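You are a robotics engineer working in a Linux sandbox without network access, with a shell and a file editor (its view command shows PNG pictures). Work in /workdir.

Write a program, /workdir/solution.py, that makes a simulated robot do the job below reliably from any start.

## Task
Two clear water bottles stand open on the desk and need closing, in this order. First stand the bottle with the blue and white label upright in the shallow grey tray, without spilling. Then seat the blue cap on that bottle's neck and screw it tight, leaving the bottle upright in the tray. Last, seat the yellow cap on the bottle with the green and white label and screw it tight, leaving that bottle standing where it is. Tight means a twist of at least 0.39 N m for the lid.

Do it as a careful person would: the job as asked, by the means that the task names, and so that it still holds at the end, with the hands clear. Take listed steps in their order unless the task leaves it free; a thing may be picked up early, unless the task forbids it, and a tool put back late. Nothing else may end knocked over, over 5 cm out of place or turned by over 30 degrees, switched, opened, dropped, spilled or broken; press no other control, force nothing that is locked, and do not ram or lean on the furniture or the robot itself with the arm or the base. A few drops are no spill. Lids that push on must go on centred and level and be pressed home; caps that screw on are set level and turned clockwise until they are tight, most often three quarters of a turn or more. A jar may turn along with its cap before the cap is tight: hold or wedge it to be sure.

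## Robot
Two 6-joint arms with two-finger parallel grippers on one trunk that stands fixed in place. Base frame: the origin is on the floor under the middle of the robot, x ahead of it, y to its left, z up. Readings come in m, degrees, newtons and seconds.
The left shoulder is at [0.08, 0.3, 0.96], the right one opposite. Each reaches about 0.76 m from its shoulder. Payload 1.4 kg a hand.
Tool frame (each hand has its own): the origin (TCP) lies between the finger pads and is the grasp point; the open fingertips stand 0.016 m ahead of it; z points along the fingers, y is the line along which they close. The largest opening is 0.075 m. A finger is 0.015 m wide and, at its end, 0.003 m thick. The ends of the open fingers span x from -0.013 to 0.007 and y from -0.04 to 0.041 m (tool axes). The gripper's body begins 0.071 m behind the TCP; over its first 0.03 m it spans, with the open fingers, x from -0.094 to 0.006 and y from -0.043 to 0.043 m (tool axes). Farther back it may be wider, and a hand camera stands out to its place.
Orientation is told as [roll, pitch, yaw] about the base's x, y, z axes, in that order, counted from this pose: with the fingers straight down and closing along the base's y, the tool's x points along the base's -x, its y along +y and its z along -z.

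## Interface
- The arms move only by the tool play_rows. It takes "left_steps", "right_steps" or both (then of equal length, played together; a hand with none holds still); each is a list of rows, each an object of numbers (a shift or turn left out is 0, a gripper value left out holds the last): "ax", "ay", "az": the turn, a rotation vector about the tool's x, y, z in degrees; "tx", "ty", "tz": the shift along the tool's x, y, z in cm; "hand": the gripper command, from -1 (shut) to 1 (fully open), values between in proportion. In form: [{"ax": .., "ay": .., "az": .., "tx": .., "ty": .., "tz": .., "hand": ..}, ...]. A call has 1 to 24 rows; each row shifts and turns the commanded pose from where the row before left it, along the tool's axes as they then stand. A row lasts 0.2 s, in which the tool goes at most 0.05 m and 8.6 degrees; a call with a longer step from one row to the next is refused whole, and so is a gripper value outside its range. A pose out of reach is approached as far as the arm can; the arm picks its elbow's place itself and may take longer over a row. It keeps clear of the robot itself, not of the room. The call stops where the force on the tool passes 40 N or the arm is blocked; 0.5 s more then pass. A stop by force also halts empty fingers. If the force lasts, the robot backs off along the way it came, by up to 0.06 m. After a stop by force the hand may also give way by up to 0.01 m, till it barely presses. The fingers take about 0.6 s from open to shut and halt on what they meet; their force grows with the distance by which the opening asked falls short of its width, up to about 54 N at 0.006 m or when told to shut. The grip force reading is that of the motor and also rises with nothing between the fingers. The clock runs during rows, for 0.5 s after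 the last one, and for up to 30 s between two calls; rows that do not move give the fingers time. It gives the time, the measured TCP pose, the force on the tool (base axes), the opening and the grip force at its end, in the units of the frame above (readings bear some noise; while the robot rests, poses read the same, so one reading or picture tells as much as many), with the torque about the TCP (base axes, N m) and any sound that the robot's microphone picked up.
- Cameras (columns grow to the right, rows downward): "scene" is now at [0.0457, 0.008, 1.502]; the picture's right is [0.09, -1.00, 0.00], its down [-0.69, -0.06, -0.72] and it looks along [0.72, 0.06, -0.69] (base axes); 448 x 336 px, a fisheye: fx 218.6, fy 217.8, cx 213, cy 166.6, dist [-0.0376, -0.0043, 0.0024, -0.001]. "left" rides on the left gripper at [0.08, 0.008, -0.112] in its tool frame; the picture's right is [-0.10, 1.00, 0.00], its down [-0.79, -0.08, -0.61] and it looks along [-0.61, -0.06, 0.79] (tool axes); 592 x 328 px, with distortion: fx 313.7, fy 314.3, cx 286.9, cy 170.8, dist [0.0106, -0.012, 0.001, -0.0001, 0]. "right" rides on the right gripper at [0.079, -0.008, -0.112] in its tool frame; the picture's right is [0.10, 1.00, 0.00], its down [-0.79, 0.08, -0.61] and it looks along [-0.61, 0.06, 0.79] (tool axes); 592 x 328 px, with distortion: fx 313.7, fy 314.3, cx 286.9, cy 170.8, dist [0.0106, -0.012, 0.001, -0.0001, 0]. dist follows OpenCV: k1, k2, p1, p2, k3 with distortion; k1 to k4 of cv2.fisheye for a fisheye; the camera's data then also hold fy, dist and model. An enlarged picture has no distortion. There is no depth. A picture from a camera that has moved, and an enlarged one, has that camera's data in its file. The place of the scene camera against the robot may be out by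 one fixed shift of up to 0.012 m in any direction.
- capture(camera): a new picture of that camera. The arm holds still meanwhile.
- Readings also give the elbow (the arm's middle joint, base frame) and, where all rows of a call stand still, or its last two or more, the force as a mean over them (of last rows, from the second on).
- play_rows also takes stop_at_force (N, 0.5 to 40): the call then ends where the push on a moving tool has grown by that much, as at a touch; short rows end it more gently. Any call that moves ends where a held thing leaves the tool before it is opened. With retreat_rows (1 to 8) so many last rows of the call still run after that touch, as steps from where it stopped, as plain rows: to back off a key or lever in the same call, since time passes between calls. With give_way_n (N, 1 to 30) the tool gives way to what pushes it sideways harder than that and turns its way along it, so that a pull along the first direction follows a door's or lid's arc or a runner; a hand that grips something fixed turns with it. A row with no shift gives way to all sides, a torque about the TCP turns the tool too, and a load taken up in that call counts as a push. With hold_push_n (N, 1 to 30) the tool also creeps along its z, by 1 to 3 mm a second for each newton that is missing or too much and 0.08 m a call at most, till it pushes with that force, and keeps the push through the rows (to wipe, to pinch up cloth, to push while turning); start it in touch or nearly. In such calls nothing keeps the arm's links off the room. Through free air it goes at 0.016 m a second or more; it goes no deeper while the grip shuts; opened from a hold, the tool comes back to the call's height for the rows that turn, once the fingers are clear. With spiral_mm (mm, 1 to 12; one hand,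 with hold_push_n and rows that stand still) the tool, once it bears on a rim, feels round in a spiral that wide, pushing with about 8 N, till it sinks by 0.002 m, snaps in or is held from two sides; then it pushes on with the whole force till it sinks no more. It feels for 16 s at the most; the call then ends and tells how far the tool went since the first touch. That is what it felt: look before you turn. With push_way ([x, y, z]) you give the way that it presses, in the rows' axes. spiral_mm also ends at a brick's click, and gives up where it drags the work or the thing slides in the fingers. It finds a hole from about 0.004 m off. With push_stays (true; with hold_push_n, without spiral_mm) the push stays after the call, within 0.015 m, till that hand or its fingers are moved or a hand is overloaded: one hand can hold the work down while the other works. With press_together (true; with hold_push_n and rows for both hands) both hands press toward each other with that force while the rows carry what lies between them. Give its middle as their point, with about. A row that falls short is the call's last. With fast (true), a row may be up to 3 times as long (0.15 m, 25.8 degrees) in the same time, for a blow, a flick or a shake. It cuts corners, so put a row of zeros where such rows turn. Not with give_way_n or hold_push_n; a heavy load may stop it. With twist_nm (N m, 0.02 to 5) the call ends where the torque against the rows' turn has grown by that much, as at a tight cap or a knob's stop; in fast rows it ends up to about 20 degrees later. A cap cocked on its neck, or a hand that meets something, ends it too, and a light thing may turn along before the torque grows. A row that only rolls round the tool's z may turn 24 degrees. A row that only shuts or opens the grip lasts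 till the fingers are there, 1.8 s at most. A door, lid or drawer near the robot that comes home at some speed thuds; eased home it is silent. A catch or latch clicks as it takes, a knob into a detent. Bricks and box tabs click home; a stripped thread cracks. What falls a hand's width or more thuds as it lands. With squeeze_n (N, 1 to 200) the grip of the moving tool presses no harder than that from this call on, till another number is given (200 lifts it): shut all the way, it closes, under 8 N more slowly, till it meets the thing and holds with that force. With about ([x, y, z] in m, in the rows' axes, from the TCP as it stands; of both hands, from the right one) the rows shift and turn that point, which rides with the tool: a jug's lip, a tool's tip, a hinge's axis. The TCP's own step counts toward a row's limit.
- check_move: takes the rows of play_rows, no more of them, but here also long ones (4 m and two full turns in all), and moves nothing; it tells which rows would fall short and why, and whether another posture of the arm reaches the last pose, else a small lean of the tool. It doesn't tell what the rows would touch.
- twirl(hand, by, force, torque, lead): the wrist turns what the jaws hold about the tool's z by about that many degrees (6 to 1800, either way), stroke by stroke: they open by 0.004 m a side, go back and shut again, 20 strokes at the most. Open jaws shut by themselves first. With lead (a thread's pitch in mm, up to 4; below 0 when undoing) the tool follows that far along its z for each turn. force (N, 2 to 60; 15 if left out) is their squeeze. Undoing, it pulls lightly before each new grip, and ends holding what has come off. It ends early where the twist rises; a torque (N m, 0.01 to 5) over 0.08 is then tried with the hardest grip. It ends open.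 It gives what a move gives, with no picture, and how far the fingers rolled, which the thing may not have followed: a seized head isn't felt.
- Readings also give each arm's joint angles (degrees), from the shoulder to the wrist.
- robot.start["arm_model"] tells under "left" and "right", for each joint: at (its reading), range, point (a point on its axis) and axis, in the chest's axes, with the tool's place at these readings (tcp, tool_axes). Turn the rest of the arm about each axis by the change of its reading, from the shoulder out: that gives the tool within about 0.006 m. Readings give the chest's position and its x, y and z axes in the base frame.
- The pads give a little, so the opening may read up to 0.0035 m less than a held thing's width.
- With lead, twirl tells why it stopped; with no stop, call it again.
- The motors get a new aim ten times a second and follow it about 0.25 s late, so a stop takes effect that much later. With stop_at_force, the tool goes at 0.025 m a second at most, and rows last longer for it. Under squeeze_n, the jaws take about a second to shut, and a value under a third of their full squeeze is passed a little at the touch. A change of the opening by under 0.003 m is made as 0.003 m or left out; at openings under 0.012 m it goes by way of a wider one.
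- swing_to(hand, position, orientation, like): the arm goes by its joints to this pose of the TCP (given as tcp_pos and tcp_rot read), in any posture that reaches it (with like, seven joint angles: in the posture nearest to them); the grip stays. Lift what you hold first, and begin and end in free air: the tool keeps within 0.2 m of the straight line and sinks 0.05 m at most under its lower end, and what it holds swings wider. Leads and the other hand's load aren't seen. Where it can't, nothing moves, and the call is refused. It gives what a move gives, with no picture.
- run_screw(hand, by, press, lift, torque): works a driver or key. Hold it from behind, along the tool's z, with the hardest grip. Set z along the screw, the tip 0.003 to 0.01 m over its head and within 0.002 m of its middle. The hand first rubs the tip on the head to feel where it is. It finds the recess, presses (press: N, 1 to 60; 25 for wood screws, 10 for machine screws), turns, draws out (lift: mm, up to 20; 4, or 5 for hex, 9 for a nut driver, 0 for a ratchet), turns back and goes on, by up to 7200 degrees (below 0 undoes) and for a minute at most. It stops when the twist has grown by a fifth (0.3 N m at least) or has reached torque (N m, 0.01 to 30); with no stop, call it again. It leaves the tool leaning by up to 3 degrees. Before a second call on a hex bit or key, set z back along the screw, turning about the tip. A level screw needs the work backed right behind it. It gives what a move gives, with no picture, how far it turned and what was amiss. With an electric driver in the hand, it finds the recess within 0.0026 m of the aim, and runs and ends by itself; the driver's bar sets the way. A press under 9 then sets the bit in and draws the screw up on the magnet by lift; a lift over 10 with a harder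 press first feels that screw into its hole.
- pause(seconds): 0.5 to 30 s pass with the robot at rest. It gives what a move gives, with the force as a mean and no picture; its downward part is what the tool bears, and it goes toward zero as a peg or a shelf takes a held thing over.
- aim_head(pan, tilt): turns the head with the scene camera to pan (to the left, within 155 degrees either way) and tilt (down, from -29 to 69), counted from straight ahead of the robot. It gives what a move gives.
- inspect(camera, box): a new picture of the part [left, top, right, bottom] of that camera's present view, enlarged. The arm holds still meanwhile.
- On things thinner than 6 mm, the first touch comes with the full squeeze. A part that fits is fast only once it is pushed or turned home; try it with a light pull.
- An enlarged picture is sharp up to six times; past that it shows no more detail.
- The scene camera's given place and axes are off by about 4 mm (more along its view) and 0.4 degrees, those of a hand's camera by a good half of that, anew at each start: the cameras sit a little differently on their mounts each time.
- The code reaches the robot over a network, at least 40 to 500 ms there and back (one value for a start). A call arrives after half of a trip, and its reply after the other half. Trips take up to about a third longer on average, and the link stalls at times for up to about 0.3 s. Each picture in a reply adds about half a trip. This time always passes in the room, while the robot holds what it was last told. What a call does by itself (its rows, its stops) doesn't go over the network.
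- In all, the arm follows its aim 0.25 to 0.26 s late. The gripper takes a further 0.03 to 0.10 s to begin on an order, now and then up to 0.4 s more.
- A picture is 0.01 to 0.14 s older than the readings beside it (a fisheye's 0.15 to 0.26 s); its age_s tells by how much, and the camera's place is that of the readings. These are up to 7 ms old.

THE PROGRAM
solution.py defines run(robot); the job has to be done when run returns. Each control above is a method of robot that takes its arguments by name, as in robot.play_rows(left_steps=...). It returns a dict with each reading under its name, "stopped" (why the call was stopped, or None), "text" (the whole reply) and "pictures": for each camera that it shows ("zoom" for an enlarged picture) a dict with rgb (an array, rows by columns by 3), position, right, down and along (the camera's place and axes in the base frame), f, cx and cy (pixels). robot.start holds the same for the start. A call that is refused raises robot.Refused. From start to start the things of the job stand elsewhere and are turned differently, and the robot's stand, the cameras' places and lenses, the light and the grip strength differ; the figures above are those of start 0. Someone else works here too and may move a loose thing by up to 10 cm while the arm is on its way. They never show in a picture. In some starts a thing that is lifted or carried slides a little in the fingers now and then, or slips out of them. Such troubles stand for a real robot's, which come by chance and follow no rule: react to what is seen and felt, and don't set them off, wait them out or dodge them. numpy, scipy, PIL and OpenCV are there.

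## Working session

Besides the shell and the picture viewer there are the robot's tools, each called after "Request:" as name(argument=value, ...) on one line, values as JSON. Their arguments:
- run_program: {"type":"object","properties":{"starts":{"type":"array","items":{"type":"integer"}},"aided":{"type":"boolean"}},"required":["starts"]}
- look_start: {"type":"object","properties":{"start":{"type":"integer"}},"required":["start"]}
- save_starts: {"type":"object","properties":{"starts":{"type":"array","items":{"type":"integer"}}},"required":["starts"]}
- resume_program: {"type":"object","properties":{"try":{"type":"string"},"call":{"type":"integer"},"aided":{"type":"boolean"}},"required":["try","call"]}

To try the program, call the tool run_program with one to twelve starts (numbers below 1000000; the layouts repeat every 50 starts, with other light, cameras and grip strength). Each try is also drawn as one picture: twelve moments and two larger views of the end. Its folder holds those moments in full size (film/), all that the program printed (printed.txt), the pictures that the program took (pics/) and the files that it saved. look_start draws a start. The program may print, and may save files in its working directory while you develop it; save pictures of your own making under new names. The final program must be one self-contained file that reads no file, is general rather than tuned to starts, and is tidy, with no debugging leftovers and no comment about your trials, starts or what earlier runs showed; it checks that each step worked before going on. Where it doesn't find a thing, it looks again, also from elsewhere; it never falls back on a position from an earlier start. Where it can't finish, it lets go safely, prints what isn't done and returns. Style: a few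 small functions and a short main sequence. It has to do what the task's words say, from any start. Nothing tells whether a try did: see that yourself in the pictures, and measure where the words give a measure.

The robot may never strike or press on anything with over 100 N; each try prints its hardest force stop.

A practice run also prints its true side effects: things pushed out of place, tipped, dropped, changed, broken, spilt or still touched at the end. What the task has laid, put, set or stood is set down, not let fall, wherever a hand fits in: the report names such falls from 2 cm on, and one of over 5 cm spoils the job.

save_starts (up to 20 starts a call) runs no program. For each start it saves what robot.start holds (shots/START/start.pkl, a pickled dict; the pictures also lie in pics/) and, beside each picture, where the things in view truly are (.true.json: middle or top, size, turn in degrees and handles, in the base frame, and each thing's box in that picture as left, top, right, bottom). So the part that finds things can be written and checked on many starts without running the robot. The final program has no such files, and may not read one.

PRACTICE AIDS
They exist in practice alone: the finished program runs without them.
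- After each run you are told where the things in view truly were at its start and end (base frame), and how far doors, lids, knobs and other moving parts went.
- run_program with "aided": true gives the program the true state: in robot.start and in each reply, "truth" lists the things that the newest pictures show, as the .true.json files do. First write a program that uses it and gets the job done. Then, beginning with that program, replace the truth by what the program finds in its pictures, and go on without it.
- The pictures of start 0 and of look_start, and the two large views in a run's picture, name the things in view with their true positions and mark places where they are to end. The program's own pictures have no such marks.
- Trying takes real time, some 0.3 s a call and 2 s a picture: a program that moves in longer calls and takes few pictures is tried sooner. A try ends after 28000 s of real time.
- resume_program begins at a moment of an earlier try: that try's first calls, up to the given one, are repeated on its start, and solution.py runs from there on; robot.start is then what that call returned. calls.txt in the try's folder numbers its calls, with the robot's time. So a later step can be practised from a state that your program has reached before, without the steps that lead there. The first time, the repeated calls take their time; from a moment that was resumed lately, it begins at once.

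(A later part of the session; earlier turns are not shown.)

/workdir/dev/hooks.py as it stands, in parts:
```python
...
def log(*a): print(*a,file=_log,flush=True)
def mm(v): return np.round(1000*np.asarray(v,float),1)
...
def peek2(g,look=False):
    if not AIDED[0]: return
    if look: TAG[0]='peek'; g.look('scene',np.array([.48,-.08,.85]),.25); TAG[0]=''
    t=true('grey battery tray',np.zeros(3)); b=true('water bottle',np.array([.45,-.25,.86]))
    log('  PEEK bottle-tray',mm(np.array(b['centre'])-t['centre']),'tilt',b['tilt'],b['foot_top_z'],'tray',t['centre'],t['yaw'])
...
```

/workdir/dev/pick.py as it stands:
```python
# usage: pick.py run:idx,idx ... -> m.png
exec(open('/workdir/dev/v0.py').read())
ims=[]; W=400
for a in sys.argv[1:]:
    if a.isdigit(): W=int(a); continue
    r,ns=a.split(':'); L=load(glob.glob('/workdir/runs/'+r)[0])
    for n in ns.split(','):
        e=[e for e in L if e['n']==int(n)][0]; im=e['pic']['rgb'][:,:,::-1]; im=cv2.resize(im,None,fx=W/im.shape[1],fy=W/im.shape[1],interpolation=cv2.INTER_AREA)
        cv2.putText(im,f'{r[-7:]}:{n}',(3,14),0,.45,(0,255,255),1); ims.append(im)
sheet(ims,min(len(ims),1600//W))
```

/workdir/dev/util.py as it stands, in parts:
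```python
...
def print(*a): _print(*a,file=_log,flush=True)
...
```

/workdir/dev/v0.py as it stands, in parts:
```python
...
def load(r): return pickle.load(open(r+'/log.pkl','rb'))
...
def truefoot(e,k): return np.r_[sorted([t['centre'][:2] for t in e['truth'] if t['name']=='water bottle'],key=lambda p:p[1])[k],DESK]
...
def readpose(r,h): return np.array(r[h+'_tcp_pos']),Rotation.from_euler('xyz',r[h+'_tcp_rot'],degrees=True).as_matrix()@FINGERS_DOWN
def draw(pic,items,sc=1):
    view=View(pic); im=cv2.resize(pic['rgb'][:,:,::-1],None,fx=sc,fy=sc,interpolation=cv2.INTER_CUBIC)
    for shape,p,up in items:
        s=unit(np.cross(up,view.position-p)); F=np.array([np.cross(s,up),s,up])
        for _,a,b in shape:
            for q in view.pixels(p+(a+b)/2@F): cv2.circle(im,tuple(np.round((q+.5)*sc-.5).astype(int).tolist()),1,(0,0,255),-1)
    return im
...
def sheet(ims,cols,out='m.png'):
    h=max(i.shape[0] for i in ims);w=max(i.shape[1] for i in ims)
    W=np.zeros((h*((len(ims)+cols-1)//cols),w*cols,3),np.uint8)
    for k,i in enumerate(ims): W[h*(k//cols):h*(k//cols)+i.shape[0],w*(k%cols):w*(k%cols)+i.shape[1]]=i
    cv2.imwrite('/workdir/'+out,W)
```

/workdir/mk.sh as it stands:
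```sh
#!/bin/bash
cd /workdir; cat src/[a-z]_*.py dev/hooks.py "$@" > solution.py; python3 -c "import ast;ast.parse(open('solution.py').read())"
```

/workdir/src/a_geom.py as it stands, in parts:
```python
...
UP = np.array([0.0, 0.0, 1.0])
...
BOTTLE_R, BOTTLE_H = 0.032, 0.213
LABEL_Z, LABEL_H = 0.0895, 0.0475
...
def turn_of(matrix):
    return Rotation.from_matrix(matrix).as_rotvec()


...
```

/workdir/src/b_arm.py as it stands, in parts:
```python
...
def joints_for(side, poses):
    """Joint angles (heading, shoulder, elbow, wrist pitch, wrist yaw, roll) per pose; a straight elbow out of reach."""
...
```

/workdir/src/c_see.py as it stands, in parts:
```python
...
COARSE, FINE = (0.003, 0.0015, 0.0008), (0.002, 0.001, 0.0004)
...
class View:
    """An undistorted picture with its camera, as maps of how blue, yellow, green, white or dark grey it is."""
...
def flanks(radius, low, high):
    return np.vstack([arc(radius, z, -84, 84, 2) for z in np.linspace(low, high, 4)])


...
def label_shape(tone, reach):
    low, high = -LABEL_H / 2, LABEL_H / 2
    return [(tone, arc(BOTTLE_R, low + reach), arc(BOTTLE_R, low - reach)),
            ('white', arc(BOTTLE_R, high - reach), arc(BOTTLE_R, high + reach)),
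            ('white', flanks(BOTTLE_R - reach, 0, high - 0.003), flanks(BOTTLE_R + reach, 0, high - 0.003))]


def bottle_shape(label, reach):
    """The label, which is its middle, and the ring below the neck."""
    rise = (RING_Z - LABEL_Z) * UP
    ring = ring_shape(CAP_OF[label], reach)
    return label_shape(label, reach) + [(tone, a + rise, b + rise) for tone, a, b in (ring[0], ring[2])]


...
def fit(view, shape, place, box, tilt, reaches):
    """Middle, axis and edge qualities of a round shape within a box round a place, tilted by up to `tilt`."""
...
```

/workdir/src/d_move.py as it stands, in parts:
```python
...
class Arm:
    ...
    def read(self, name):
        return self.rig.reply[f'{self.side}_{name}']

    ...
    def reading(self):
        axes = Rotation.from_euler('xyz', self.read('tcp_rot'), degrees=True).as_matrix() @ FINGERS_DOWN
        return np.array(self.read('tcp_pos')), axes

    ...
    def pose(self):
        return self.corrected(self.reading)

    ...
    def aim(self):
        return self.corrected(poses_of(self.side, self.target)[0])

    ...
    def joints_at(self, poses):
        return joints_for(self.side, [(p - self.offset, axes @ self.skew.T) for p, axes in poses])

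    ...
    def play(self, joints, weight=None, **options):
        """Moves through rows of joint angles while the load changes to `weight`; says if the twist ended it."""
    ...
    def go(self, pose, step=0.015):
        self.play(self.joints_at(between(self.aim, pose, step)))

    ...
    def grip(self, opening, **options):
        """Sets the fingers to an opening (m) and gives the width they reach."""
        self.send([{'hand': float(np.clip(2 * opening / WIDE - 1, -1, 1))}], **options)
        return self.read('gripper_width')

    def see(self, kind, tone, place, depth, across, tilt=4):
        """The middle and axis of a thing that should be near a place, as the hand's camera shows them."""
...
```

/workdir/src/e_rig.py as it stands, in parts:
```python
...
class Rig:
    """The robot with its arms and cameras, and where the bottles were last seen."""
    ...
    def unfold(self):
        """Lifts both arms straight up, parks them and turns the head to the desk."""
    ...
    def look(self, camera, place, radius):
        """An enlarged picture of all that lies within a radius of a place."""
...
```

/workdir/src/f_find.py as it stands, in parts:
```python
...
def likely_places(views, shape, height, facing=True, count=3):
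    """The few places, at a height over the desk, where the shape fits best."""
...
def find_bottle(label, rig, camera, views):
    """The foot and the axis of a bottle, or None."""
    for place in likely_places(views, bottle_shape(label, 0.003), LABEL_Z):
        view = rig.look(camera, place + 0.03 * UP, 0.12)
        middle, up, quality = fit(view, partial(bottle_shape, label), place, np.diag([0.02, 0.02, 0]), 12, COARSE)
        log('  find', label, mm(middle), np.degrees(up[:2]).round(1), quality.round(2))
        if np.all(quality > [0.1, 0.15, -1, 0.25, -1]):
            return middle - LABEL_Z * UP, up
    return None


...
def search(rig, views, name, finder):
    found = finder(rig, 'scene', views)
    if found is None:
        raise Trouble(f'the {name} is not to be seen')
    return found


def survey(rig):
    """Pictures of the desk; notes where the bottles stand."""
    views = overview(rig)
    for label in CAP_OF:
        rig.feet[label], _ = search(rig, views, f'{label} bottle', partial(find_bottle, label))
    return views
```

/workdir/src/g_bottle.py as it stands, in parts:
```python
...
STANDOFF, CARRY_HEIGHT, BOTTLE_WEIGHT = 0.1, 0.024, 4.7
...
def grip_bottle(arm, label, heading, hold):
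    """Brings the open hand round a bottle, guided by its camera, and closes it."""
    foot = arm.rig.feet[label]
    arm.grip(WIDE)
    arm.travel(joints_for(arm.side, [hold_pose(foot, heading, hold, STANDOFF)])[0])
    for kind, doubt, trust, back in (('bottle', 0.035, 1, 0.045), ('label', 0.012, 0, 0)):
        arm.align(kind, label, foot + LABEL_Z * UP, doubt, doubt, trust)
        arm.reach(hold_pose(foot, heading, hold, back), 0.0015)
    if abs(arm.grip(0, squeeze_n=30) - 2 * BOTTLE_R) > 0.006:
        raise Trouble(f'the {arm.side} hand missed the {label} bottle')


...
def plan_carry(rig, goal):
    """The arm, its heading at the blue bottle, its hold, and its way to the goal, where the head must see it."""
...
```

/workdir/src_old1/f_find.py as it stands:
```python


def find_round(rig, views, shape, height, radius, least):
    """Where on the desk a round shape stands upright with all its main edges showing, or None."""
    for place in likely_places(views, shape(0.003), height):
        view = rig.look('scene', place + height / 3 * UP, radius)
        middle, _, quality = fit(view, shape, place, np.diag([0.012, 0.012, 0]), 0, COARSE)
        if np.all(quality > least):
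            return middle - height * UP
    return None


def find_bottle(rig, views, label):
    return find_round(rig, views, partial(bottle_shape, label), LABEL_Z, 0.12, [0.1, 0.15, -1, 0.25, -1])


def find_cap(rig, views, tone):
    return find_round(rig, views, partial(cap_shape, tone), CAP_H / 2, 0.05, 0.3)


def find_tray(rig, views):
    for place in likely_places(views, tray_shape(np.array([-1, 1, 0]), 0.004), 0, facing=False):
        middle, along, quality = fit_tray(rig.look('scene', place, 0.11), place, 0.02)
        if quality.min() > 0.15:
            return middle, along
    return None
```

```bash
cd /workdir && for s in 0 2 5 3; do echo "=== $s"; sed -n '/see label/,/OFF/p' runs/021_start$s/log.txt | sed 's/ tray \[0.*//' | cut -c1-150 | head -16; done; python3 - <<'E'
exec(open('/workdir/dev/v0.py').read())
for s in (2,5,3):
  L=load(f'runs/021_start{s}')
  for e in L:
    if e['tag'] in('peek','over'):
        r=e['read']; print(s,e['n'], r['right_tcp_pos'], r['right_tcp_rot'], joints_for('right',[readpose(r,'right')])[0].round(1), r['right_wrist_force'],r['right_moment'],r['right_gripper_width'],r['right_gripper_force'])
E
```

```text
=== 0
  see label [22] [ 0.4 -0.3  1.4] [0.2 0.1] [0.7  0.83 0.51] tool [-1.6 -1.2 46.1] off [15.1  2.5 -8.8] [ 0.5  3.3 -1.7]
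    reach [ 0.7 -0.3 -1.2] [-0.   0.1 -0.4  0.6 -0.1 -0. ] trim [-0.   0.1 -0.3  0.4 -0.  -0. ]
  [26] play_rows stops so far: 1 | stopped in row 2 (right hand): the arm was blocked; the commanded pose is now the measured one
Traceback (most recent call last):
  File "solution.py", line 922, in g
    try: f(Spy(robot))
         ~^^^^^^^^^^^^
  File "solution.py", line 946, in run
    arm.reach(way[0], 0.003); peek2(rig, True)
    ~~~~~~~~~^^^^^^^^^^^^^^^
  File "solution.py", line 437, in reach
    self.go(pose)
    ~~~~~~~^^^^^^
  File "solution.py", line 427, in go
    self.play(self.joints_at(between(self.aim, pose, step)))
    ~~~~~~~~~^^^^^^^^^^^^^^^^^^^^^^^^^^^^^^^^^^^^^^^^^^^^^^^
=== 2
  see label [23] [-0.1 -0.3 -3.4] [0.1 2.5] [0.53 0.53 0.5 ] tool [ 1.5 -0.8 46.2] off [2.8 6.4 1.2] [ 0.1  1.8 -0.3]
    reach [-0.9  0.5 -4.4] [ 0.1  0.4 -0.2  0.7 -0.4 -0.3] trim [-0.1 -0.1 -0.3  0.1  0.2  0.1]
    reach [1.  0.1 0.3] [-0.1  0.2 -0.4 -0.   0.3 -0.4] trim [-0.   0.1 -0.4  0.5 -0.1 -0.1]
    reach [ -3.3  -3.7 -23.6] [-0.2  1.7  0.9  0.4 -1.1 -0.1] trim [-0.   0.1 -0.4  0.5 -0.1 -0.1]
    reach [ -3.4  -3.6 -22. ] [-0.1  1.4  1.   0.6 -1.4 -0. ] trim [-0.1  1.1  0.1  0.7 -0.7 -0.2]
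    reach [ -2.9  -4.  -21.6] [-0.1  1.3  0.4  2.2 -2.  -0.4] trim [-0.2  1.9  0.7  1.1 -1.6 -0.2]
    reach [ -2.7  -3.3 -21.4] [ 0.   1.3  0.3  2.3 -2.4  0. ] trim [-0.2  2.   0.9  2.  -2.  -0.4]
  PEEK bottle-tray [ 97. 159. 102.] tilt 5 [0.758, 0.978]
    reach [-1.5 -1.3 -2.9] [-0.  -0.4 -0.1  2.1 -0.7  0.3] trim [-0.2  2.   1.1  2.  -2.  -0.4]
    reach [-1.4 -0.8 -3.1] [-0.  -0.2 -0.3  2.  -0.3 -0.1] trim [-0.2  1.8  1.   2.  -2.  -0.3]
    reach [-1.4 -0.8 -3.2] [-0.  -0.2 -0.2  1.9 -0.4 -0. ] trim [-0.2  1.7  0.9  2.  -2.  -0.3]
    reach [-2.  -0.6 -3.4] [-0.1 -0.1 -0.1  1.8 -0.  -0.6] trim [-0.3  1.6  0.8  2.  -2.  -0.3]
  PEEK bottle-tray [17. 13. 92.] tilt 41 [0.752, 0.964]
    reach [-0.9 -1.4 -4.4] [ 0.1  0.1  0.3  0.5 -1.1 -0.1] trim [-0.3  1.5  0.7  2.  -2.  -0.7]
    reach [-0.9 -1.1 -4.2] [ 0.1  0.   0.3  0.5 -1.1 -0.1] trim [-0.3  1.6  0.9  2.  -2.  -0.8]
    reach [ 0.6 -2.4 -3.6] [-0.1  0.  -0.3  1.5 -1.  -0.2] trim [-0.2  1.6  1.1  2.  -2.  -0.8]
=== 5
  see label [21] [0.2 2.2 2.2] [-0.4  0.6] [0.59 0.58 0.47] tool [-5.1  0.5 47.3] off [ 5.  -2.8  5.3] [ 0.1 -0.9 -0.4]
    reach [ 1.  -0.1 -3.3] [-0.   0.5 -0.2 -0.1 -0.3  0.1] trim [0. 0. 0. 0. 0. 0.]
    reach [-1.3 -0.2 -0.7] [ 0.  -0.1  0.3  0.1 -0.1  0.1] trim [-0.   0.3 -0.1 -0.1 -0.2  0. ]
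    reach [-1.8 -0.3 -0.3] [ 0.  -0.1  0.   0.7  0.2 -0.3] trim [ 0.   0.2  0.  -0.  -0.2  0.1]
    reach [1.5 1.2 2.6] [ 0.  -0.  -0.2 -0.6  0.2  0.2] trim [ 0.   0.2  0.1  0.4 -0.1 -0.1]
    reach [ -1.1  -3.5 -18.8] [-0.1  1.4  0.6  0.2 -1.1 -0.3] trim [ 0.   0.2 -0.1  0.   0.1  0. ]
    reach [ -1.   -3.2 -16.4] [-0.1  1.1  0.8 -0.1 -1.1  0. ] trim [-0.   1.   0.3  0.2 -0.6 -0.2]
    reach [ -0.7  -4.  -15.9] [-0.1  0.9  0.7  0.5 -1.5 -0.2] trim [-0.1  1.6  0.8  0.1 -1.3 -0.2]
    reach [  0.1  -4.  -15.2] [-0.1  0.9  0.3  1.3 -2.  -0.1] trim [-0.1  2.   1.2  0.4 -2.  -0.3]
  PEEK bottle-tray [ 90. 197. 101.] tilt 2 [0.759, 0.975]
    reach [ -6.   -4.2 -11.9] [-0.3 -0.1 -0.2  4.8 -0.8  0.1] trim [-0.2  2.   1.4  1.2 -2.  -0.4]
    reach [ -5.8  -3.6 -11.7] [-0.3  0.1 -0.3  4.7 -0.5 -0.1] trim [-0.4  2.   1.3  2.  -2.  -0.3]
    reach [ -6.7  -2.4 -11.5] [-0.  -0.   0.2  3.9 -0.9 -0.1] trim [-0.6  2.   1.1  2.  -2.  -0.3]
    reach [ -6.7  -2.4 -11.6] [-0.1  0.   0.1  4.  -0.8 -0.2] trim [-0.6  2.   1.2  2.  -2.  -0.4]
  PEEK bottle-tray [ 17.  28. 100.] tilt 27 [0.751, 0.98]
    reach [ -6.5   1.9 -11.7] [ 0.9 -0.1  0.   4.1 -1.8 -0.8] trim [-0.7  2.   1.3  2.  -2.  -0.5]
=== 3
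  see label [21] [ 1.6 -1.4  0.5] [0.6 0.7] [0.62 0.77 0.37] tool [-1.1 -2.7 46.5] off [-16.1  -0.4  18.9] [ 0.4 -3.1 -1.5]
    reach [-0.   0.7 -0.7] [ 0.1  0.1 -0.2  0.1 -0.  -0.1] trim [0. 0. 0. 0. 0. 0.]
    reach [-0.1 -1.4 -2.6] [ 0.   0.1 -0.   0.4 -0.4 -0.3] trim [0. 0. 0. 0. 0. 0.]
  PEEK bottle-tray [ 95. 183. 125.] tilt 0 [0.784, 0.997]
    reach [ 2.8 -0.4  0.7] [ 0.   0.2 -0.5  0.  -0.3 -0. ] trim [0. 0. 0. 0. 0. 0.]
    reach [ 2.8 -0.8  1.1] [-0.1  0.1 -0.4 -0.1 -0.2 -0.1] trim [ 0.   0.1 -0.3  0.  -0.2 -0. ]
    reach [-2.  -0.1 -2.5] [ 0.   0.1  0.5 -0.5 -0.1  0.1] trim [-0.   0.2 -0.5 -0.  -0.3 -0.1]
    reach [-1.9 -0.1 -2.6] [ 0.   0.1  0.4 -0.2 -0.2  0. ] trim [-0.   0.3 -0.2 -0.3 -0.3 -0. ]
  PEEK bottle-tray [  3.  -2. 116.] tilt 3 [0.773, 0.99]
    reach [0.5 1.  0.4] [ 0.1  0.1 -0.  -0.4  0.1  0.1] trim [-0.   0.3  0.  -0.4 -0.4  0. ]
  PEEK bottle-tray [  6.  -2. 115.] tilt 2 [0.773, 0.989]
    reach [0.2 0.7 0.4] [ 0.   0.1 -0.2  0.2  0.2 -0.1] trim [-0.   0.3  0.  -0.4 -0.4  0. ]
  PEEK bottle-tray [  4.  -2. 115.] tilt 3 [0.772, 0.99]
OFF -0.007
2 33 [0.5823, -0.06, 0.9005] [-17.5, -78.8, 104.0] [  9.4  52.1  75.3   2.   73.1 -41.7] [-2.7, -0.6, 4.9] [-0.07, -0.06, -0.06] 0.0619 30.8
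2 40 [0.4883, -0.223, 0.8827] [-2.3, -77.6, 53.3] [ -7.3  24.3 136.5 -48.2  56.1 -19.6] [0.1, 2.5, -0.1] [0.17, -0.1, 0.06] 0.0613 27.6
2 46 [0.4939, -0.2258, 0.8833] [-14.8, -76.5, 66.2] [ -7.3  24.2 135.1 -45.6  56.  -23.6] [-1.4, 0.7, 0.1] [0.21, 0.11, 0.08] 0.0602 29.2
2 52 [0.4895, -0.2242, 0.8841] [-6.8, -77.7, 57.5] [ -7.3  24.1 136.7 -48.7  55.9 -20.1] [3.0, -0.3, 0.3] [0.15, -0.11, -0.02] 0.0591 29.2
2 58 [0.472, -0.2308, 0.8855] [-10.3, -77.9, 60.8] [ -8.9  21.5 141.  -50.2  57.1 -21.2] [-1.5, 1.4, -0.3] [-0.09, -0.09, -0.05] 0.0588 26.6
2 60 [0.4761, -0.2276, 0.8796] [-32.7, -80.4, 85.0] [ -9.1  27.3 141.4 -62.3  60.1 -19.5] [-3.1, -0.5, 6.4] [0.2, 0.06, 0.03] 0.0585 29.7
2 62 [0.4767, -0.2277, 0.8791] [-30.1, -80.4, 82.4] [ -9.1  27.3 141.1 -61.5  60.  -19.5] [-3.4, -0.8, 10.9] [0.48, -0.08, -0.06] 0.0582 29.2
2 65 [0.4607, -0.2295, 0.8395] [10.1, -75.2, 40.6] [ -8.9  29.3 142.  -53.9  56.9 -20.8] [0.2, -0.9, 1.4] [0.02, 0.02, 0.06] 0.075 0.1
2 70 [0.3226, -0.3558, 1.0692] [0.1, -40.2, -11.9] [-12.1 -25.3 110.   55.    0.2  -0.2] [1.6, -0.7, -0.6] [0.0, -0.02, 0.08] 0.075 0.1
5 34 [0.5183, 0.0413, 0.896] [-7.1, -76.3, 104.2] [ 21.8  51.2  75.4   6.6  69.9 -43.2] [-0.9, -0.6, 4.6] [-0.08, 0.05, -0.08] 0.0636 29.5
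5 41 [0.4367, -0.1559, 0.8927] [-11.2, -76.3, 71.9] [  2.4  16.1 144.1 -45.9  55.6 -23.1] [2.4, 2.1, 1.0] [0.29, -0.04, -0.04] 0.0636 29.5
5 47 [0.4405, -0.1475, 0.8936] [-8.7, -76.2, 69.9] [  3.8  16.7 142.6 -45.2  54.7 -22.2] [-2.3, -2.6, 4.7] [-0.03, 0.19, 0.03] 0.0636 29.9
5 53 [0.4369, -0.1551, 0.8921] [-10.1, -76.4, 70.7] [  2.5  16.3 144.1 -46.4  55.4 -22.6] [-2.3, -1.0, 6.6] [-0.03, 0.03, 0.05] 0.0636 29.3
5 56 [0.4197, -0.1919, 0.8922] [-10.7, -76.7, 71.5] [ -4.9  12.9 147.  -40.8  62.3 -28.8] [-1.6, 3.0, 0.0] [0.08, -0.11, -0.03] 0.0636 29.9
5 58 [0.4196, -0.1851, 0.8914] [-31.4, -79.8, 95.5] [ -5.1  18.  148.  -53.1  67.2 -26.6] [-3.0, -1.5, 11.6] [0.04, 0.43, 0.04] 0.0636 29.7
5 60 [0.4201, -0.1853, 0.8901] [-30.1, -79.9, 94.4] [ -5.2  18.4 147.7 -52.9  67.4 -26.8] [-5.1, -0.8, 15.0] [0.15, 0.32, -0.09] 0.0636 30.1
5 63 [0.4088, -0.1959, 0.8435] [6.4, -73.5, 52.9] [ -5.1  21.4 149.3 -46.2  60.1 -28.9] [0.4, -1.4, -0.1] [0.05, 0.04, 0.03] 0.0751 0.0
5 68 [0.3217, -0.3561, 1.0697] [0.0, -40.3, -12.2] [-12.1 -25.5 110.1  55.1  -0.1   0.1] [-0.2, -1.3, -2.0] [0.0, 0.0, 0.04] 0.0751 0.0
3 26 [0.5801, 0.0185, 0.8682] [6.4, -72.3, 26.5] [ 30.7  44.3 100.9 -37.6   2.4   1.3] [4.2, 2.9, -8.7] [0.07, 0.02, 0.04] 0.0619 27.5
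3 33 [0.4883, -0.1669, 0.8654] [4.9, -71.8, 53.2] [  1.4  26.3 130.1 -35.4  52.8 -23.9] [3.1, 0.3, -2.4] [0.03, 0.16, 0.0] 0.0616 32.2
3 35 [0.4897, -0.1649, 0.8652] [10.4, -70.6, 48.1] [  1.6  26.5 128.3 -32.1  52.8 -23.5] [-6.2, 0.5, -2.8] [-0.02, -0.05, 0.02] 0.0616 32.6
3 37 [0.489, -0.167, 0.8652] [4.9, -71.8, 53.2] [  1.4  26.4 129.9 -35.4  52.8 -24. ] [4.4, -0.3, -4.6] [-0.01, 0.2, -0.01] 0.0616 32.2
3 43 [0.4823, -0.1716, 0.862] [6.9, -71.3, 51.5] [  0.6  25.9 131.  -34.5  53.6 -24.8] [-3.5, 0.3, -2.2] [0.05, -0.03, -0.08] 0.0616 31.9
3 45 [0.4889, -0.1672, 0.8544] [-1.6, -74.8, 61.2] [  0.6  30.4 131.3 -43.9  55.8 -23.9] [-3.0, 0.8, 1.6] [0.02, 0.24, -0.08] 0.0616 31.8
3 47 [0.4897, -0.1686, 0.8533] [-0.7, -74.6, 60.0] [  0.5  30.5 131.2 -43.7  55.6 -23.9] [-3.8, -0.4, 6.5] [0.01, 0.13, 0.01] 0.0616 32.5
3 50 [0.4842, -0.1726, 0.8346] [5.2, -71.7, 52.9] [  0.5  31.8 131.6 -41.7  53.5 -24.7] [0.0, -0.2, 2.9] [0.01, 0.02, 0.05] 0.0749 0.1
3 55 [0.3222, -0.356, 1.071] [-0.2, -40.2, -11.8] [-12.  -25.2 109.6  55.4  -0.1  -0.1] [-0.9, -1.2, -1.6] [-0.01, -0.04, 0.05] 0.0749 0.1
```

```bash
cd /workdir && python3 dev/pick.py 021_start2:23,33,40 021_start3:21 021_start5:21,34,41 021_start3:33; sed -n '20,34p' runs/021_start5/calls.txt
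```

```text
20 32.4 s play_rows
21 32.5 s inspect
22 34.3 s play_rows
23 35.1 s play_rows
24 35.9 s play_rows
25 36.7 s play_rows
26 37.6 s play_rows
27 38.8 s play_rows
28 40.4 s play_rows
29 41.8 s play_rows
30 42.6 s play_rows
31 43.5 s play_rows
32 44.4 s play_rows
33 45.3 s play_rows
34 45.4 s inspect
```

View /workdir/m.png

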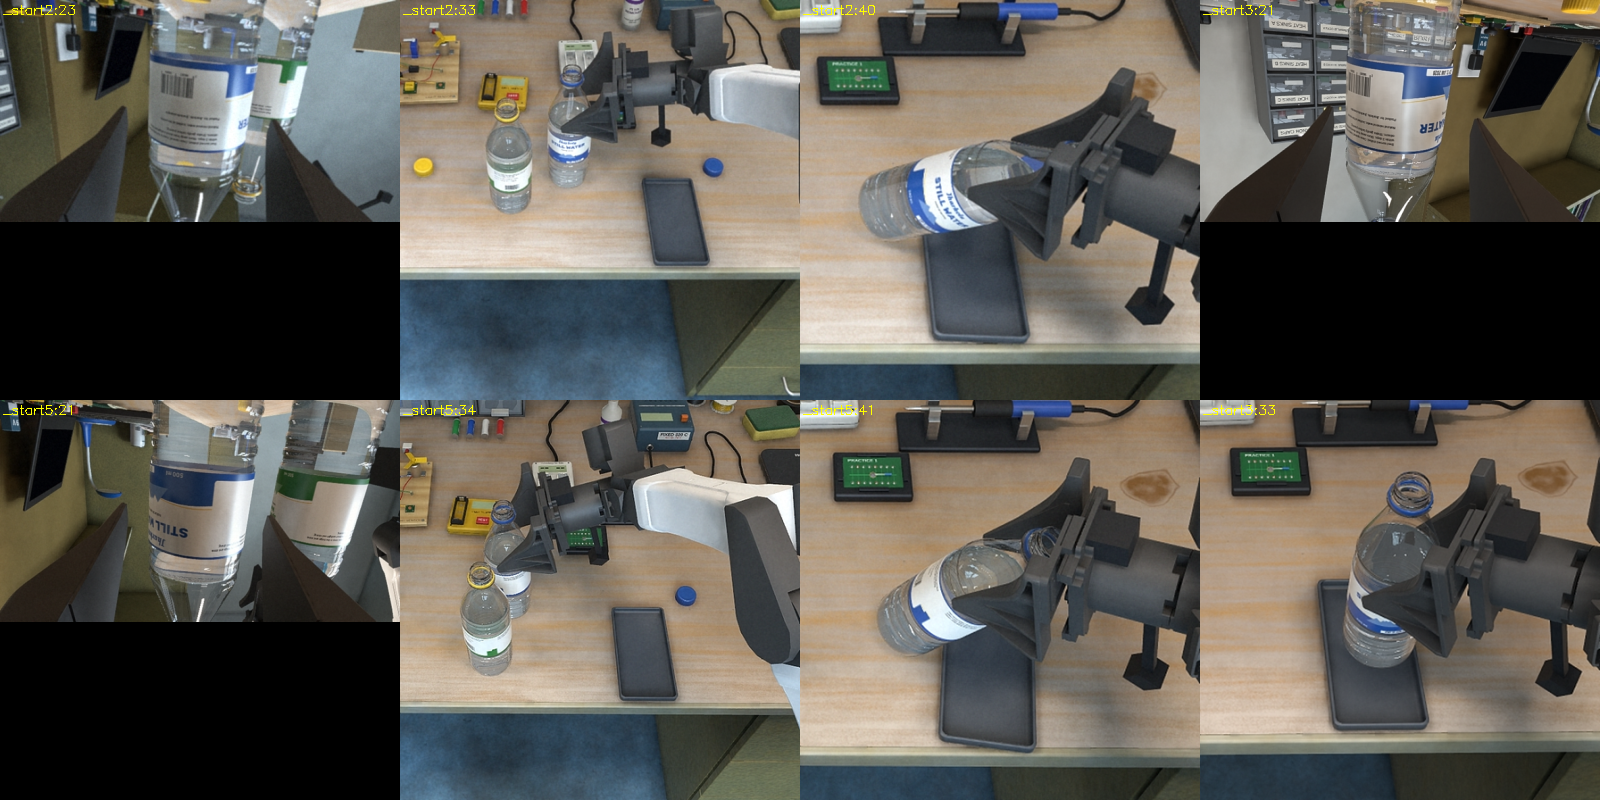

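```bash
cd /workdir && cat > dev/v17.py <<'E'
exec(open('/workdir/dev/v0.py').read())
ims=[]
for s,label,k in ((6,'blue',0),(9,'green',1)):
    L=load(f'runs/021_start{s}'); views=[View(e['pic']) for e in L[1:4]]
    P=likely_places(views,bottle_shape(label,.003),LABEL_Z); print(P, truefoot(L[2],k))
    e=L[4 if s==6 else 5]; v=View(e['pic'])
    for tilt in (12,2):
        m,up,q=fit(v,partial(bottle_shape,label),P[0],np.diag([.02,.02,0]),tilt,COARSE); print(m,up,q)
        ims.append(draw(e['pic'],[(bottle_shape(label,.001),m,up)]))
sheet(ims,4)
E
python3 dev/v17.py
```

```text
[array([0.446 , 0.004 , 0.8495]), array([ 0.527 , -0.245 ,  0.8495]), array([0.719 , 0.214 , 0.8495])] [ 0.442 -0.001  0.76 ]
[0.4397 0.0046 0.8495] [0.0713 0.0049 0.9974] [0.     0.0593 0.4628 0.7092 0.5687]
[0.448  0.0049 0.8495] [0.0003 0.0023 1.    ] [0.3077 0.4354 0.1376 0.6947 0.4575]
[array([0.407 , 0.088 , 0.8495]), array([0.626 , 0.301 , 0.8495]), array([ 0.719 , -0.293 ,  0.8495])] [0.414 0.086 0.76 ]
[0.3984 0.0851 0.8495] [0.0714 0.0185 0.9973] [0.     0.0675 0.3718 0.534  0.3402]
[0.4066 0.0874 0.8495] [ 0.0022 -0.0005  1.    ] [0.2315 0.2876 0.064  0.5387 0.2294]
```

View /workdir/m.png

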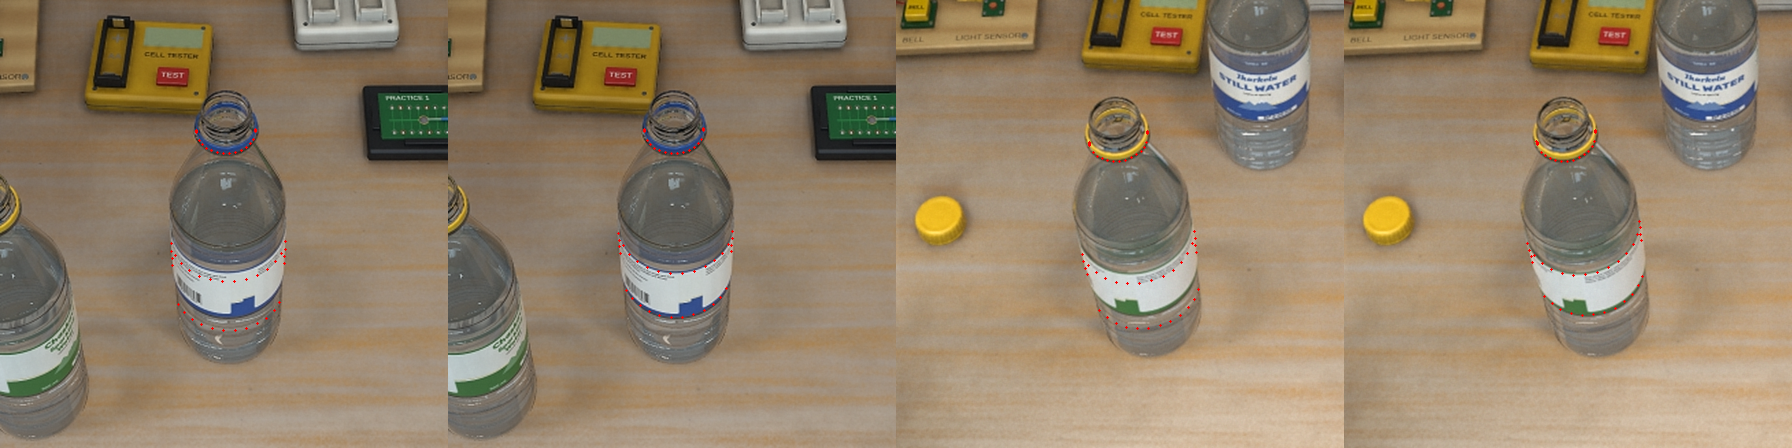

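```bash
cd /workdir && python3 - <<'E'
p='src/c_see.py'; s=open(p).read()
s=s.replace("flanks(BOTTLE_R - reach, 0, high - 0.003), flanks(BOTTLE_R + reach, 0, high - 0.003))]","flanks(BOTTLE_R - reach, -0.008, 0.012), flanks(BOTTLE_R + reach, -0.008, 0.012))]")
open(p,'w').write(s)
p='src/f_find.py'; s=open(p).read()
s=s.replace("np.diag([0.02, 0.02, 0]), 12, COARSE)","np.diag([0.02, 0.02, 0]), 3, COARSE)").replace("[0.1, 0.15, -1, 0.25, -1]","[0.08, 0.15, -1, 0.35, -1]")
open(p,'w').write(s)
E
python3 dev/v17.py
cat > dev/s10.py <<'E'
SQ=50
@wrap
def run(robot):
    rig=Rig(robot); rig.unfold()
    views = survey(rig)
    tray, along = search(rig, views, 'tray', find_tray)
    arm, heading, hold, way = plan_carry(rig, tray)
    grip_bottle(arm, 'blue', heading, hold)
    def state(tag):
        try: m,u=arm.see('label','blue',arm.pose[0]+(LABEL_Z-hold[1])*UP,.01,.04,15)
        except Trouble: log('lost')
        log(tag,'lag',mm(arm.command[0]-arm.reading[0]),np.degrees(turn_of(arm.command[1]@arm.reading[1].T)).round(1),'miss',mm(arm.aim[0]-arm.pose[0]),'F',arm.read('wrist_force'),arm.read('gripper_width'),arm.read('gripper_force'))
        peek2(rig,True)
    state('gripped')
    arm.grip(0,squeeze_n=SQ); state('harder')
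    arm.play([arm.target]*8,BOTTLE_WEIGHT); state('borne')
    arm.go(way[0],.004); state('lifted')
    if arm.pose[0][2]-arm.aim[0][2]>.01: return
    for part in (way[:8],way[7:15],way[14:]):
        arm.play(arm.joints_at(part)); state('carried')
    label = arm.pose[0] + (LABEL_Z - hold[1]) * UP
    TAG[0]='over'; view = rig.look('scene', label - 0.02 * UP, 0.15); TAG[0]=''
    LOG[-1].update(label=label,tray=tray,axes=arm.pose[1],side=arm.side,hold=hold)
E
sed -i "s/    if abs(arm.grip(0, squeeze_n=30)/    if abs(arm.grip(0, squeeze_n=30)/" src/g_bottle.py; ./mk.sh dev/s10.py
```

```text
[array([0.446 , 0.004 , 0.8495]), array([ 0.527 , -0.245 ,  0.8495]), array([0.59  , 0.292 , 0.8495])] [ 0.442 -0.001  0.76 ]
[0.448  0.0049 0.8495] [0.0003 0.0025 1.    ] [0.3091 0.4328 0.3486 0.6937 0.4592]
[0.448  0.0049 0.8495] [0.0003 0.0025 1.    ] [0.3091 0.4329 0.3486 0.6938 0.4591]
[array([0.407 , 0.088 , 0.8495]), array([0.626 , 0.301 , 0.8495]), array([ 0.719 , -0.293 ,  0.8495])] [0.414 0.086 0.76 ]
[0.4066 0.0873 0.8495] [0.0024 0.0006 1.    ] [0.2386 0.2912 0.2269 0.5417 0.2255]
[0.4066 0.0873 0.8495] [0.0024 0.0006 1.    ] [0.2386 0.2913 0.2269 0.542  0.2251]
```

Request:
run_program(starts=[0,2,5,3], aided=true)

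```text
start 0: the program ran to its end; ended at 52 s after 47 calls; force stops 0; side effects: water bottle is still touched; picture: runs/022_start0/film.png
truly, at the start (base frame, m): water bottle middle [0.607, 0.088, 0.866], turned -7.0 degrees; grey battery tray top [0.53, -0.16, 0.763], turned 0.0 degrees; water bottle middle [0.53, 0.276, 0.866], turned -46.0 degrees; grey battery tray middle [0.53, -0.16, 0.766], turned 0.0 degrees; lid middle [0.63, -0.24, 0.766], turned -90.0 degrees; green practice board middle [0.745, -0.085, 0.774], turned -90.0 degrees; steel board holder middle [0.745, -0.085, 0.767], turned -90.0 degrees; soldering iron middle [0.811, -0.205, 0.799], turned -90.0 degrees; soldering iron rest middle [0.81, -0.19, 0.783], turned -90.0 degrees; top desk drawer middle [0.635, -0.569, 0.618], slid to 0.0 (shut 0.0, open 0.36)
truly, at the end (base frame, m): water bottle middle [0.525, -0.151, 0.891], turned 14.0 degrees; water bottle middle [0.53, 0.276, 0.866], turned -46.0 degrees; grey battery tray middle [0.53, -0.16, 0.766], turned 0.0 degrees; green practice board middle [0.745, -0.085, 0.774], turned -90.0 degrees; steel board holder middle [0.745, -0.085, 0.767], turned -90.0 degrees; soldering iron rest middle [0.81, -0.19, 0.783], turned -90.0 degrees; soldering iron middle [0.811, -0.205, 0.799], turned -90.0 degrees; second bay contact spring middle [0.827, -0.054, 0.791], slid to -0.0 (shut 0.0, open 0.002); first bay contact spring middle [0.826, -0.02, 0.791], slid to -0.0 (shut 0.0, open 0.002); white battery charger middle [0.87, -0.035, 0.777], turned -88.0 degrees; yellow battery tester middle [0.795, 0.105, 0.774], turned -94.0 degrees
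truly, parts that move: top desk drawer slides from 0 (shut) to 360 (open) mm: 0 at the start, 0 to 0 on the way, 0 at the end; test button slides from 0 (shut) to 2 (open) mm: -0 at the start, -0 to -0 on the way, -0 at the end; first bay contact spring slides from 0 (shut) to 2 (open) mm: -0 at the start, -0 to -0 on the way, -0 at the end; second bay contact spring slides from 0 (shut) to 2 (open) mm: -0 at the start, -0 to -0 on the way, -0 at the end; yellow propeller turns from 0 (shut) to 360 (open) degrees: -0 at the start, -0 to -0 on the way, -0 at the end; motor switch slides from 0 (shut) to 12 (open) mm: 0 at the start, 0 to 0 on the way, 0 at the end; tester contact spring slides from 0 (shut) to 2 (open) mm: -0 at the start, -0 to -0 on the way, -0 at the end; board power switch slides from 0 (shut) to 12 (open) mm: 0 at the start, 0 to 0 on the way, 0 at the end

start 2: the program ran to its end; ended at 53 s after 50 calls; force stops 0; side effects: water bottle is still touched; picture: runs/022_start2/film.png
truly, at the start (base frame, m): water bottle middle [0.576, -0.053, 0.866], turned -98.0 degrees; grey battery tray top [0.48, -0.21, 0.763], turned 0.0 degrees; water bottle middle [0.523, 0.037, 0.866], turned 158.0 degrees; grey battery tray middle [0.48, -0.21, 0.766], turned 0.0 degrees; lid middle [0.58, -0.29, 0.766], turned -90.0 degrees; green practice board middle [0.695, -0.135, 0.774], turned -90.0 degrees; steel board holder middle [0.695, -0.135, 0.767], turned -90.0 degrees; soldering iron middle [0.761, -0.255, 0.799], turned -90.0 degrees; yellow bell button middle [0.752, 0.223, 0.779], slid to -0.0 (shut 0.0, open 0.002); soldering iron rest middle [0.76, -0.24, 0.783], turned -90.0 degrees; experiment board middle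 [0.8, 0.26, 0.78], turned -87.0 degrees; yellow battery tester middle [0.745, 0.055, 0.774], turned -94.0 degrees
truly, at the end (base frame, m): water bottle middle [0.488, -0.216, 0.899], turned -137.0 degrees; grey battery tray top [0.48, -0.21, 0.763], turned 0.0 degrees; water bottle middle [0.523, 0.037, 0.866], turned 158.0 degrees; grey battery tray middle [0.48, -0.21, 0.766], turned 0.0 degrees; green practice board middle [0.695, -0.135, 0.774], turned -90.0 degrees; steel board holder middle [0.695, -0.135, 0.767], turned -90.0 degrees; soldering iron middle [0.761, -0.255, 0.799], turned -90.0 degrees; soldering iron rest middle [0.76, -0.24, 0.783], turned -90.0 degrees; second bay contact spring middle [0.777, -0.104, 0.791], slid to -0.0 (shut 0.0, open 0.002); white battery charger middle [0.82, -0.085, 0.777], turned -88.0 degrees; yellow battery tester middle [0.745, 0.055, 0.774], turned -94.0 degrees; soldering iron lead middle [0.873, -0.384, 0.766]
truly, parts that move: yellow bell button slides from 0 (shut) to 2 (open) mm: -0 at the start, -0 to -0 on the way, -0 at the end; test button slides from 0 (shut) to 2 (open) mm: -0 at the start, -0 to -0 on the way, -0 at the end; yellow propeller turns from 0 (shut) to 360 (open) degrees: -0 at the start, -0 to -0 on the way, -0 at the end; servo dial turns from 0 (shut) to 180 (open) degrees: 0 at the start, 0 to 0 on the way, 0 at the end; second bay contact spring slides from 0 (shut) to 2 (open) mm: -0 at the start, -0 to -0 on the way, -0 at the end

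start 5: the program ran to its end; ended at 49 s after 41 calls; force stops 0; side effects: water bottle is still touched; picture: runs/022_start5/film.png
truly, at the start (base frame, m): water bottle middle [0.519, 0.035, 0.866], turned 66.0 degrees; grey battery tray top [0.43, -0.16, 0.763], turned 0.0 degrees; water bottle middle [0.422, 0.062, 0.866], turned 104.0 degrees; lid middle [0.53, -0.24, 0.766], turned -90.0 degrees; grey battery tray middle [0.43, -0.16, 0.766], turned 0.0 degrees; lid middle [0.53, 0.23, 0.766], turned -90.0 degrees; yellow bell button middle [0.702, 0.273, 0.779], slid to -0.0 (shut 0.0, open 0.002); soldering iron middle [0.711, -0.205, 0.799], turned -90.0 degrees; green practice board middle [0.645, -0.085, 0.774], turned -90.0 degrees; steel board holder middle [0.645, -0.085, 0.767], turned -90.0 degrees; soldering iron rest middle [0.71, -0.19, 0.783], turned -90.0 degrees; test button middle [0.676, 0.088, 0.78], slid to -0.0 (shut 0.0, open 0.002); experiment board middle [0.75, 0.31, 0.78], turned -87.0 degrees; yellow battery tester middle [0.695, 0.105, 0.774], turned -94.0 degrees; top desk drawer middle [0.535, -0.569, 0.618], slid to 0.0 (shut 0.0, open 0.36); kitchen scale tare button middle [0.674, -0.575, 0.779], slid to -0.0 (shut 0.0, open 0.002)
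truly, at the end (base frame, m): water bottle middle [0.521, 0.036, 0.867], turned 59.0 degrees; grey battery tray top [0.43, -0.16, 0.763], turned 0.0 degrees; water bottle middle [0.422, 0.062, 0.866], turned 104.0 degrees; test button middle [0.676, 0.088, 0.78], slid to -0.0 (shut 0.0, open 0.002); green practice board middle [0.645, -0.085, 0.774], turned -90.0 degrees; steel board holder middle [0.645, -0.085, 0.767], turned -90.0 degrees; yellow battery tester middle [0.695, 0.105, 0.774], turned -94.0 degrees; lid middle [0.53, 0.23, 0.766], turned -90.0 degrees; grey battery tray middle [0.43, -0.16, 0.766], turned 0.0 degrees; white battery charger middle [0.77, -0.035, 0.777], turned -88.0 degrees; lid middle [0.53, -0.24, 0.766], turned -90.0 degrees; yellow bell button middle [0.702, 0.273, 0.779], slid to -0.0 (shut 0.0, open 0.002); soldering iron rest middle [0.71, -0.19, 0.783], turned -90.0 degrees; yellow propeller middle [0.8, 0.22, 0.806], turned to -0.0 degrees (shut 0.0, open 360.0); experiment board middle [0.75, 0.31, 0.78], turned -87.0 degrees; flux remover spray bottle middle [0.895, -0.145, 0.816], turned -90.0 degrees
truly, parts that move: yellow bell button slides from 0 (shut) to 2 (open) mm: -0 at the start, -0 to -0 on the way, -0 at the end; test button slides from 0 (shut) to 2 (open) mm: -0 at the start, -0 to -0 on the way, -0 at the end; top desk drawer slides from 0 (shut) to 360 (open) mm: 0 at the start, 0 to 0 on the way, 0 at the end; kitchen scale tare button slides from 0 (shut) to 2 (open) mm: -0 at the start, -0 to -0 on the way, -0 at the end; servo dial turns from 0 (shut) to 180 (open) degrees: 0 at the start, 0 to 0 on the way, 0 at the end; yellow propeller turns from 0 (shut) to 360 (open) degrees: -0 at the start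, -0 to -0 on the way, -0 at the end

start 3: the program ran to its end; ended at 51 s after 45 calls; force stops 0; side effects: water bottle is still touched; picture: runs/022_start3/film.png
truly, at the start (base frame, m): water bottle middle [0.575, 0.022, 0.866], turned -130.0 degrees; grey battery tray top [0.48, -0.16, 0.763], turned 0.0 degrees; water bottle middle [0.453, 0.296, 0.866], turned 95.0 degrees; grey battery tray middle [0.48, -0.16, 0.766], turned 0.0 degrees; lid middle [0.58, -0.24, 0.766], turned -90.0 degrees; lid middle [0.58, 0.23, 0.766], turned -90.0 degrees; soldering iron middle [0.761, -0.205, 0.799], turned -90.0 degrees; green practice board middle [0.695, -0.085, 0.774], turned -90.0 degrees; steel board holder middle [0.695, -0.085, 0.767], turned -90.0 degrees; soldering iron rest middle [0.76, -0.19, 0.783], turned -90.0 degrees; top desk drawer middle [0.585, -0.569, 0.618], slid to 0.0 (shut 0.0, open 0.36); empty white reel middle [0.635, -0.645, 0.772], turned -70.0 degrees; kitchen scale tare button middle [0.724, -0.575, 0.779], slid to -0.0 (shut 0.0, open 0.002)
truly, at the end (base frame, m): water bottle middle [0.482, -0.161, 0.887], turned -104.0 degrees; grey battery tray top [0.48, -0.16, 0.763], turned 0.0 degrees; water bottle middle [0.453, 0.296, 0.866], turned 95.0 degrees; grey battery tray middle [0.48, -0.16, 0.766], turned 0.0 degrees; green practice board middle [0.695, -0.085, 0.774], turned -90.0 degrees; steel board holder middle [0.695, -0.085, 0.767], turned -90.0 degrees; soldering iron middle [0.761, -0.205, 0.799], turned -90.0 degrees; soldering iron rest middle [0.76, -0.19, 0.783], turned -90.0 degrees; white battery charger middle [0.82, -0.035, 0.777], turned -88.0 degrees; yellow battery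 tester middle [0.745, 0.105, 0.774], turned -94.0 degrees; lid middle [0.58, 0.23, 0.766], turned -90.0 degrees; soldering iron lead middle [0.873, -0.334, 0.766]
truly, parts that move: top desk drawer slides from 0 (shut) to 360 (open) mm: 0 at the start, 0 to 0 on the way, 0 at the end; kitchen scale tare button slides from 0 (shut) to 2 (open) mm: -0 at the start, -0 to -0 on the way, -0 at the end; test button slides from 0 (shut) to 2 (open) mm: -0 at the start, -0 to -0 on the way, -0 at the end; yellow bell button slides from 0 (shut) to 2 (open) mm: -0 at the start, -0 to -0 on the way, -0 at the end; servo dial turns from 0 (shut) to 180 (open) degrees: 0 at the start, 0 to 0 on the way, 0 at the end; first bay contact spring slides from 0 (shut) to 2 (open) mm: -0 at the start, -0 to -0 on the way, -0 at the end; second bay contact spring slides from 0 (shut) to 2 (open) mm: -0 at the start, -0 to -0 on the way, -0 at the end; yellow propeller turns from 0 (shut) to 360 (open) degrees: -0 at the start, -0 to -0 on the way, -0 at the end
```

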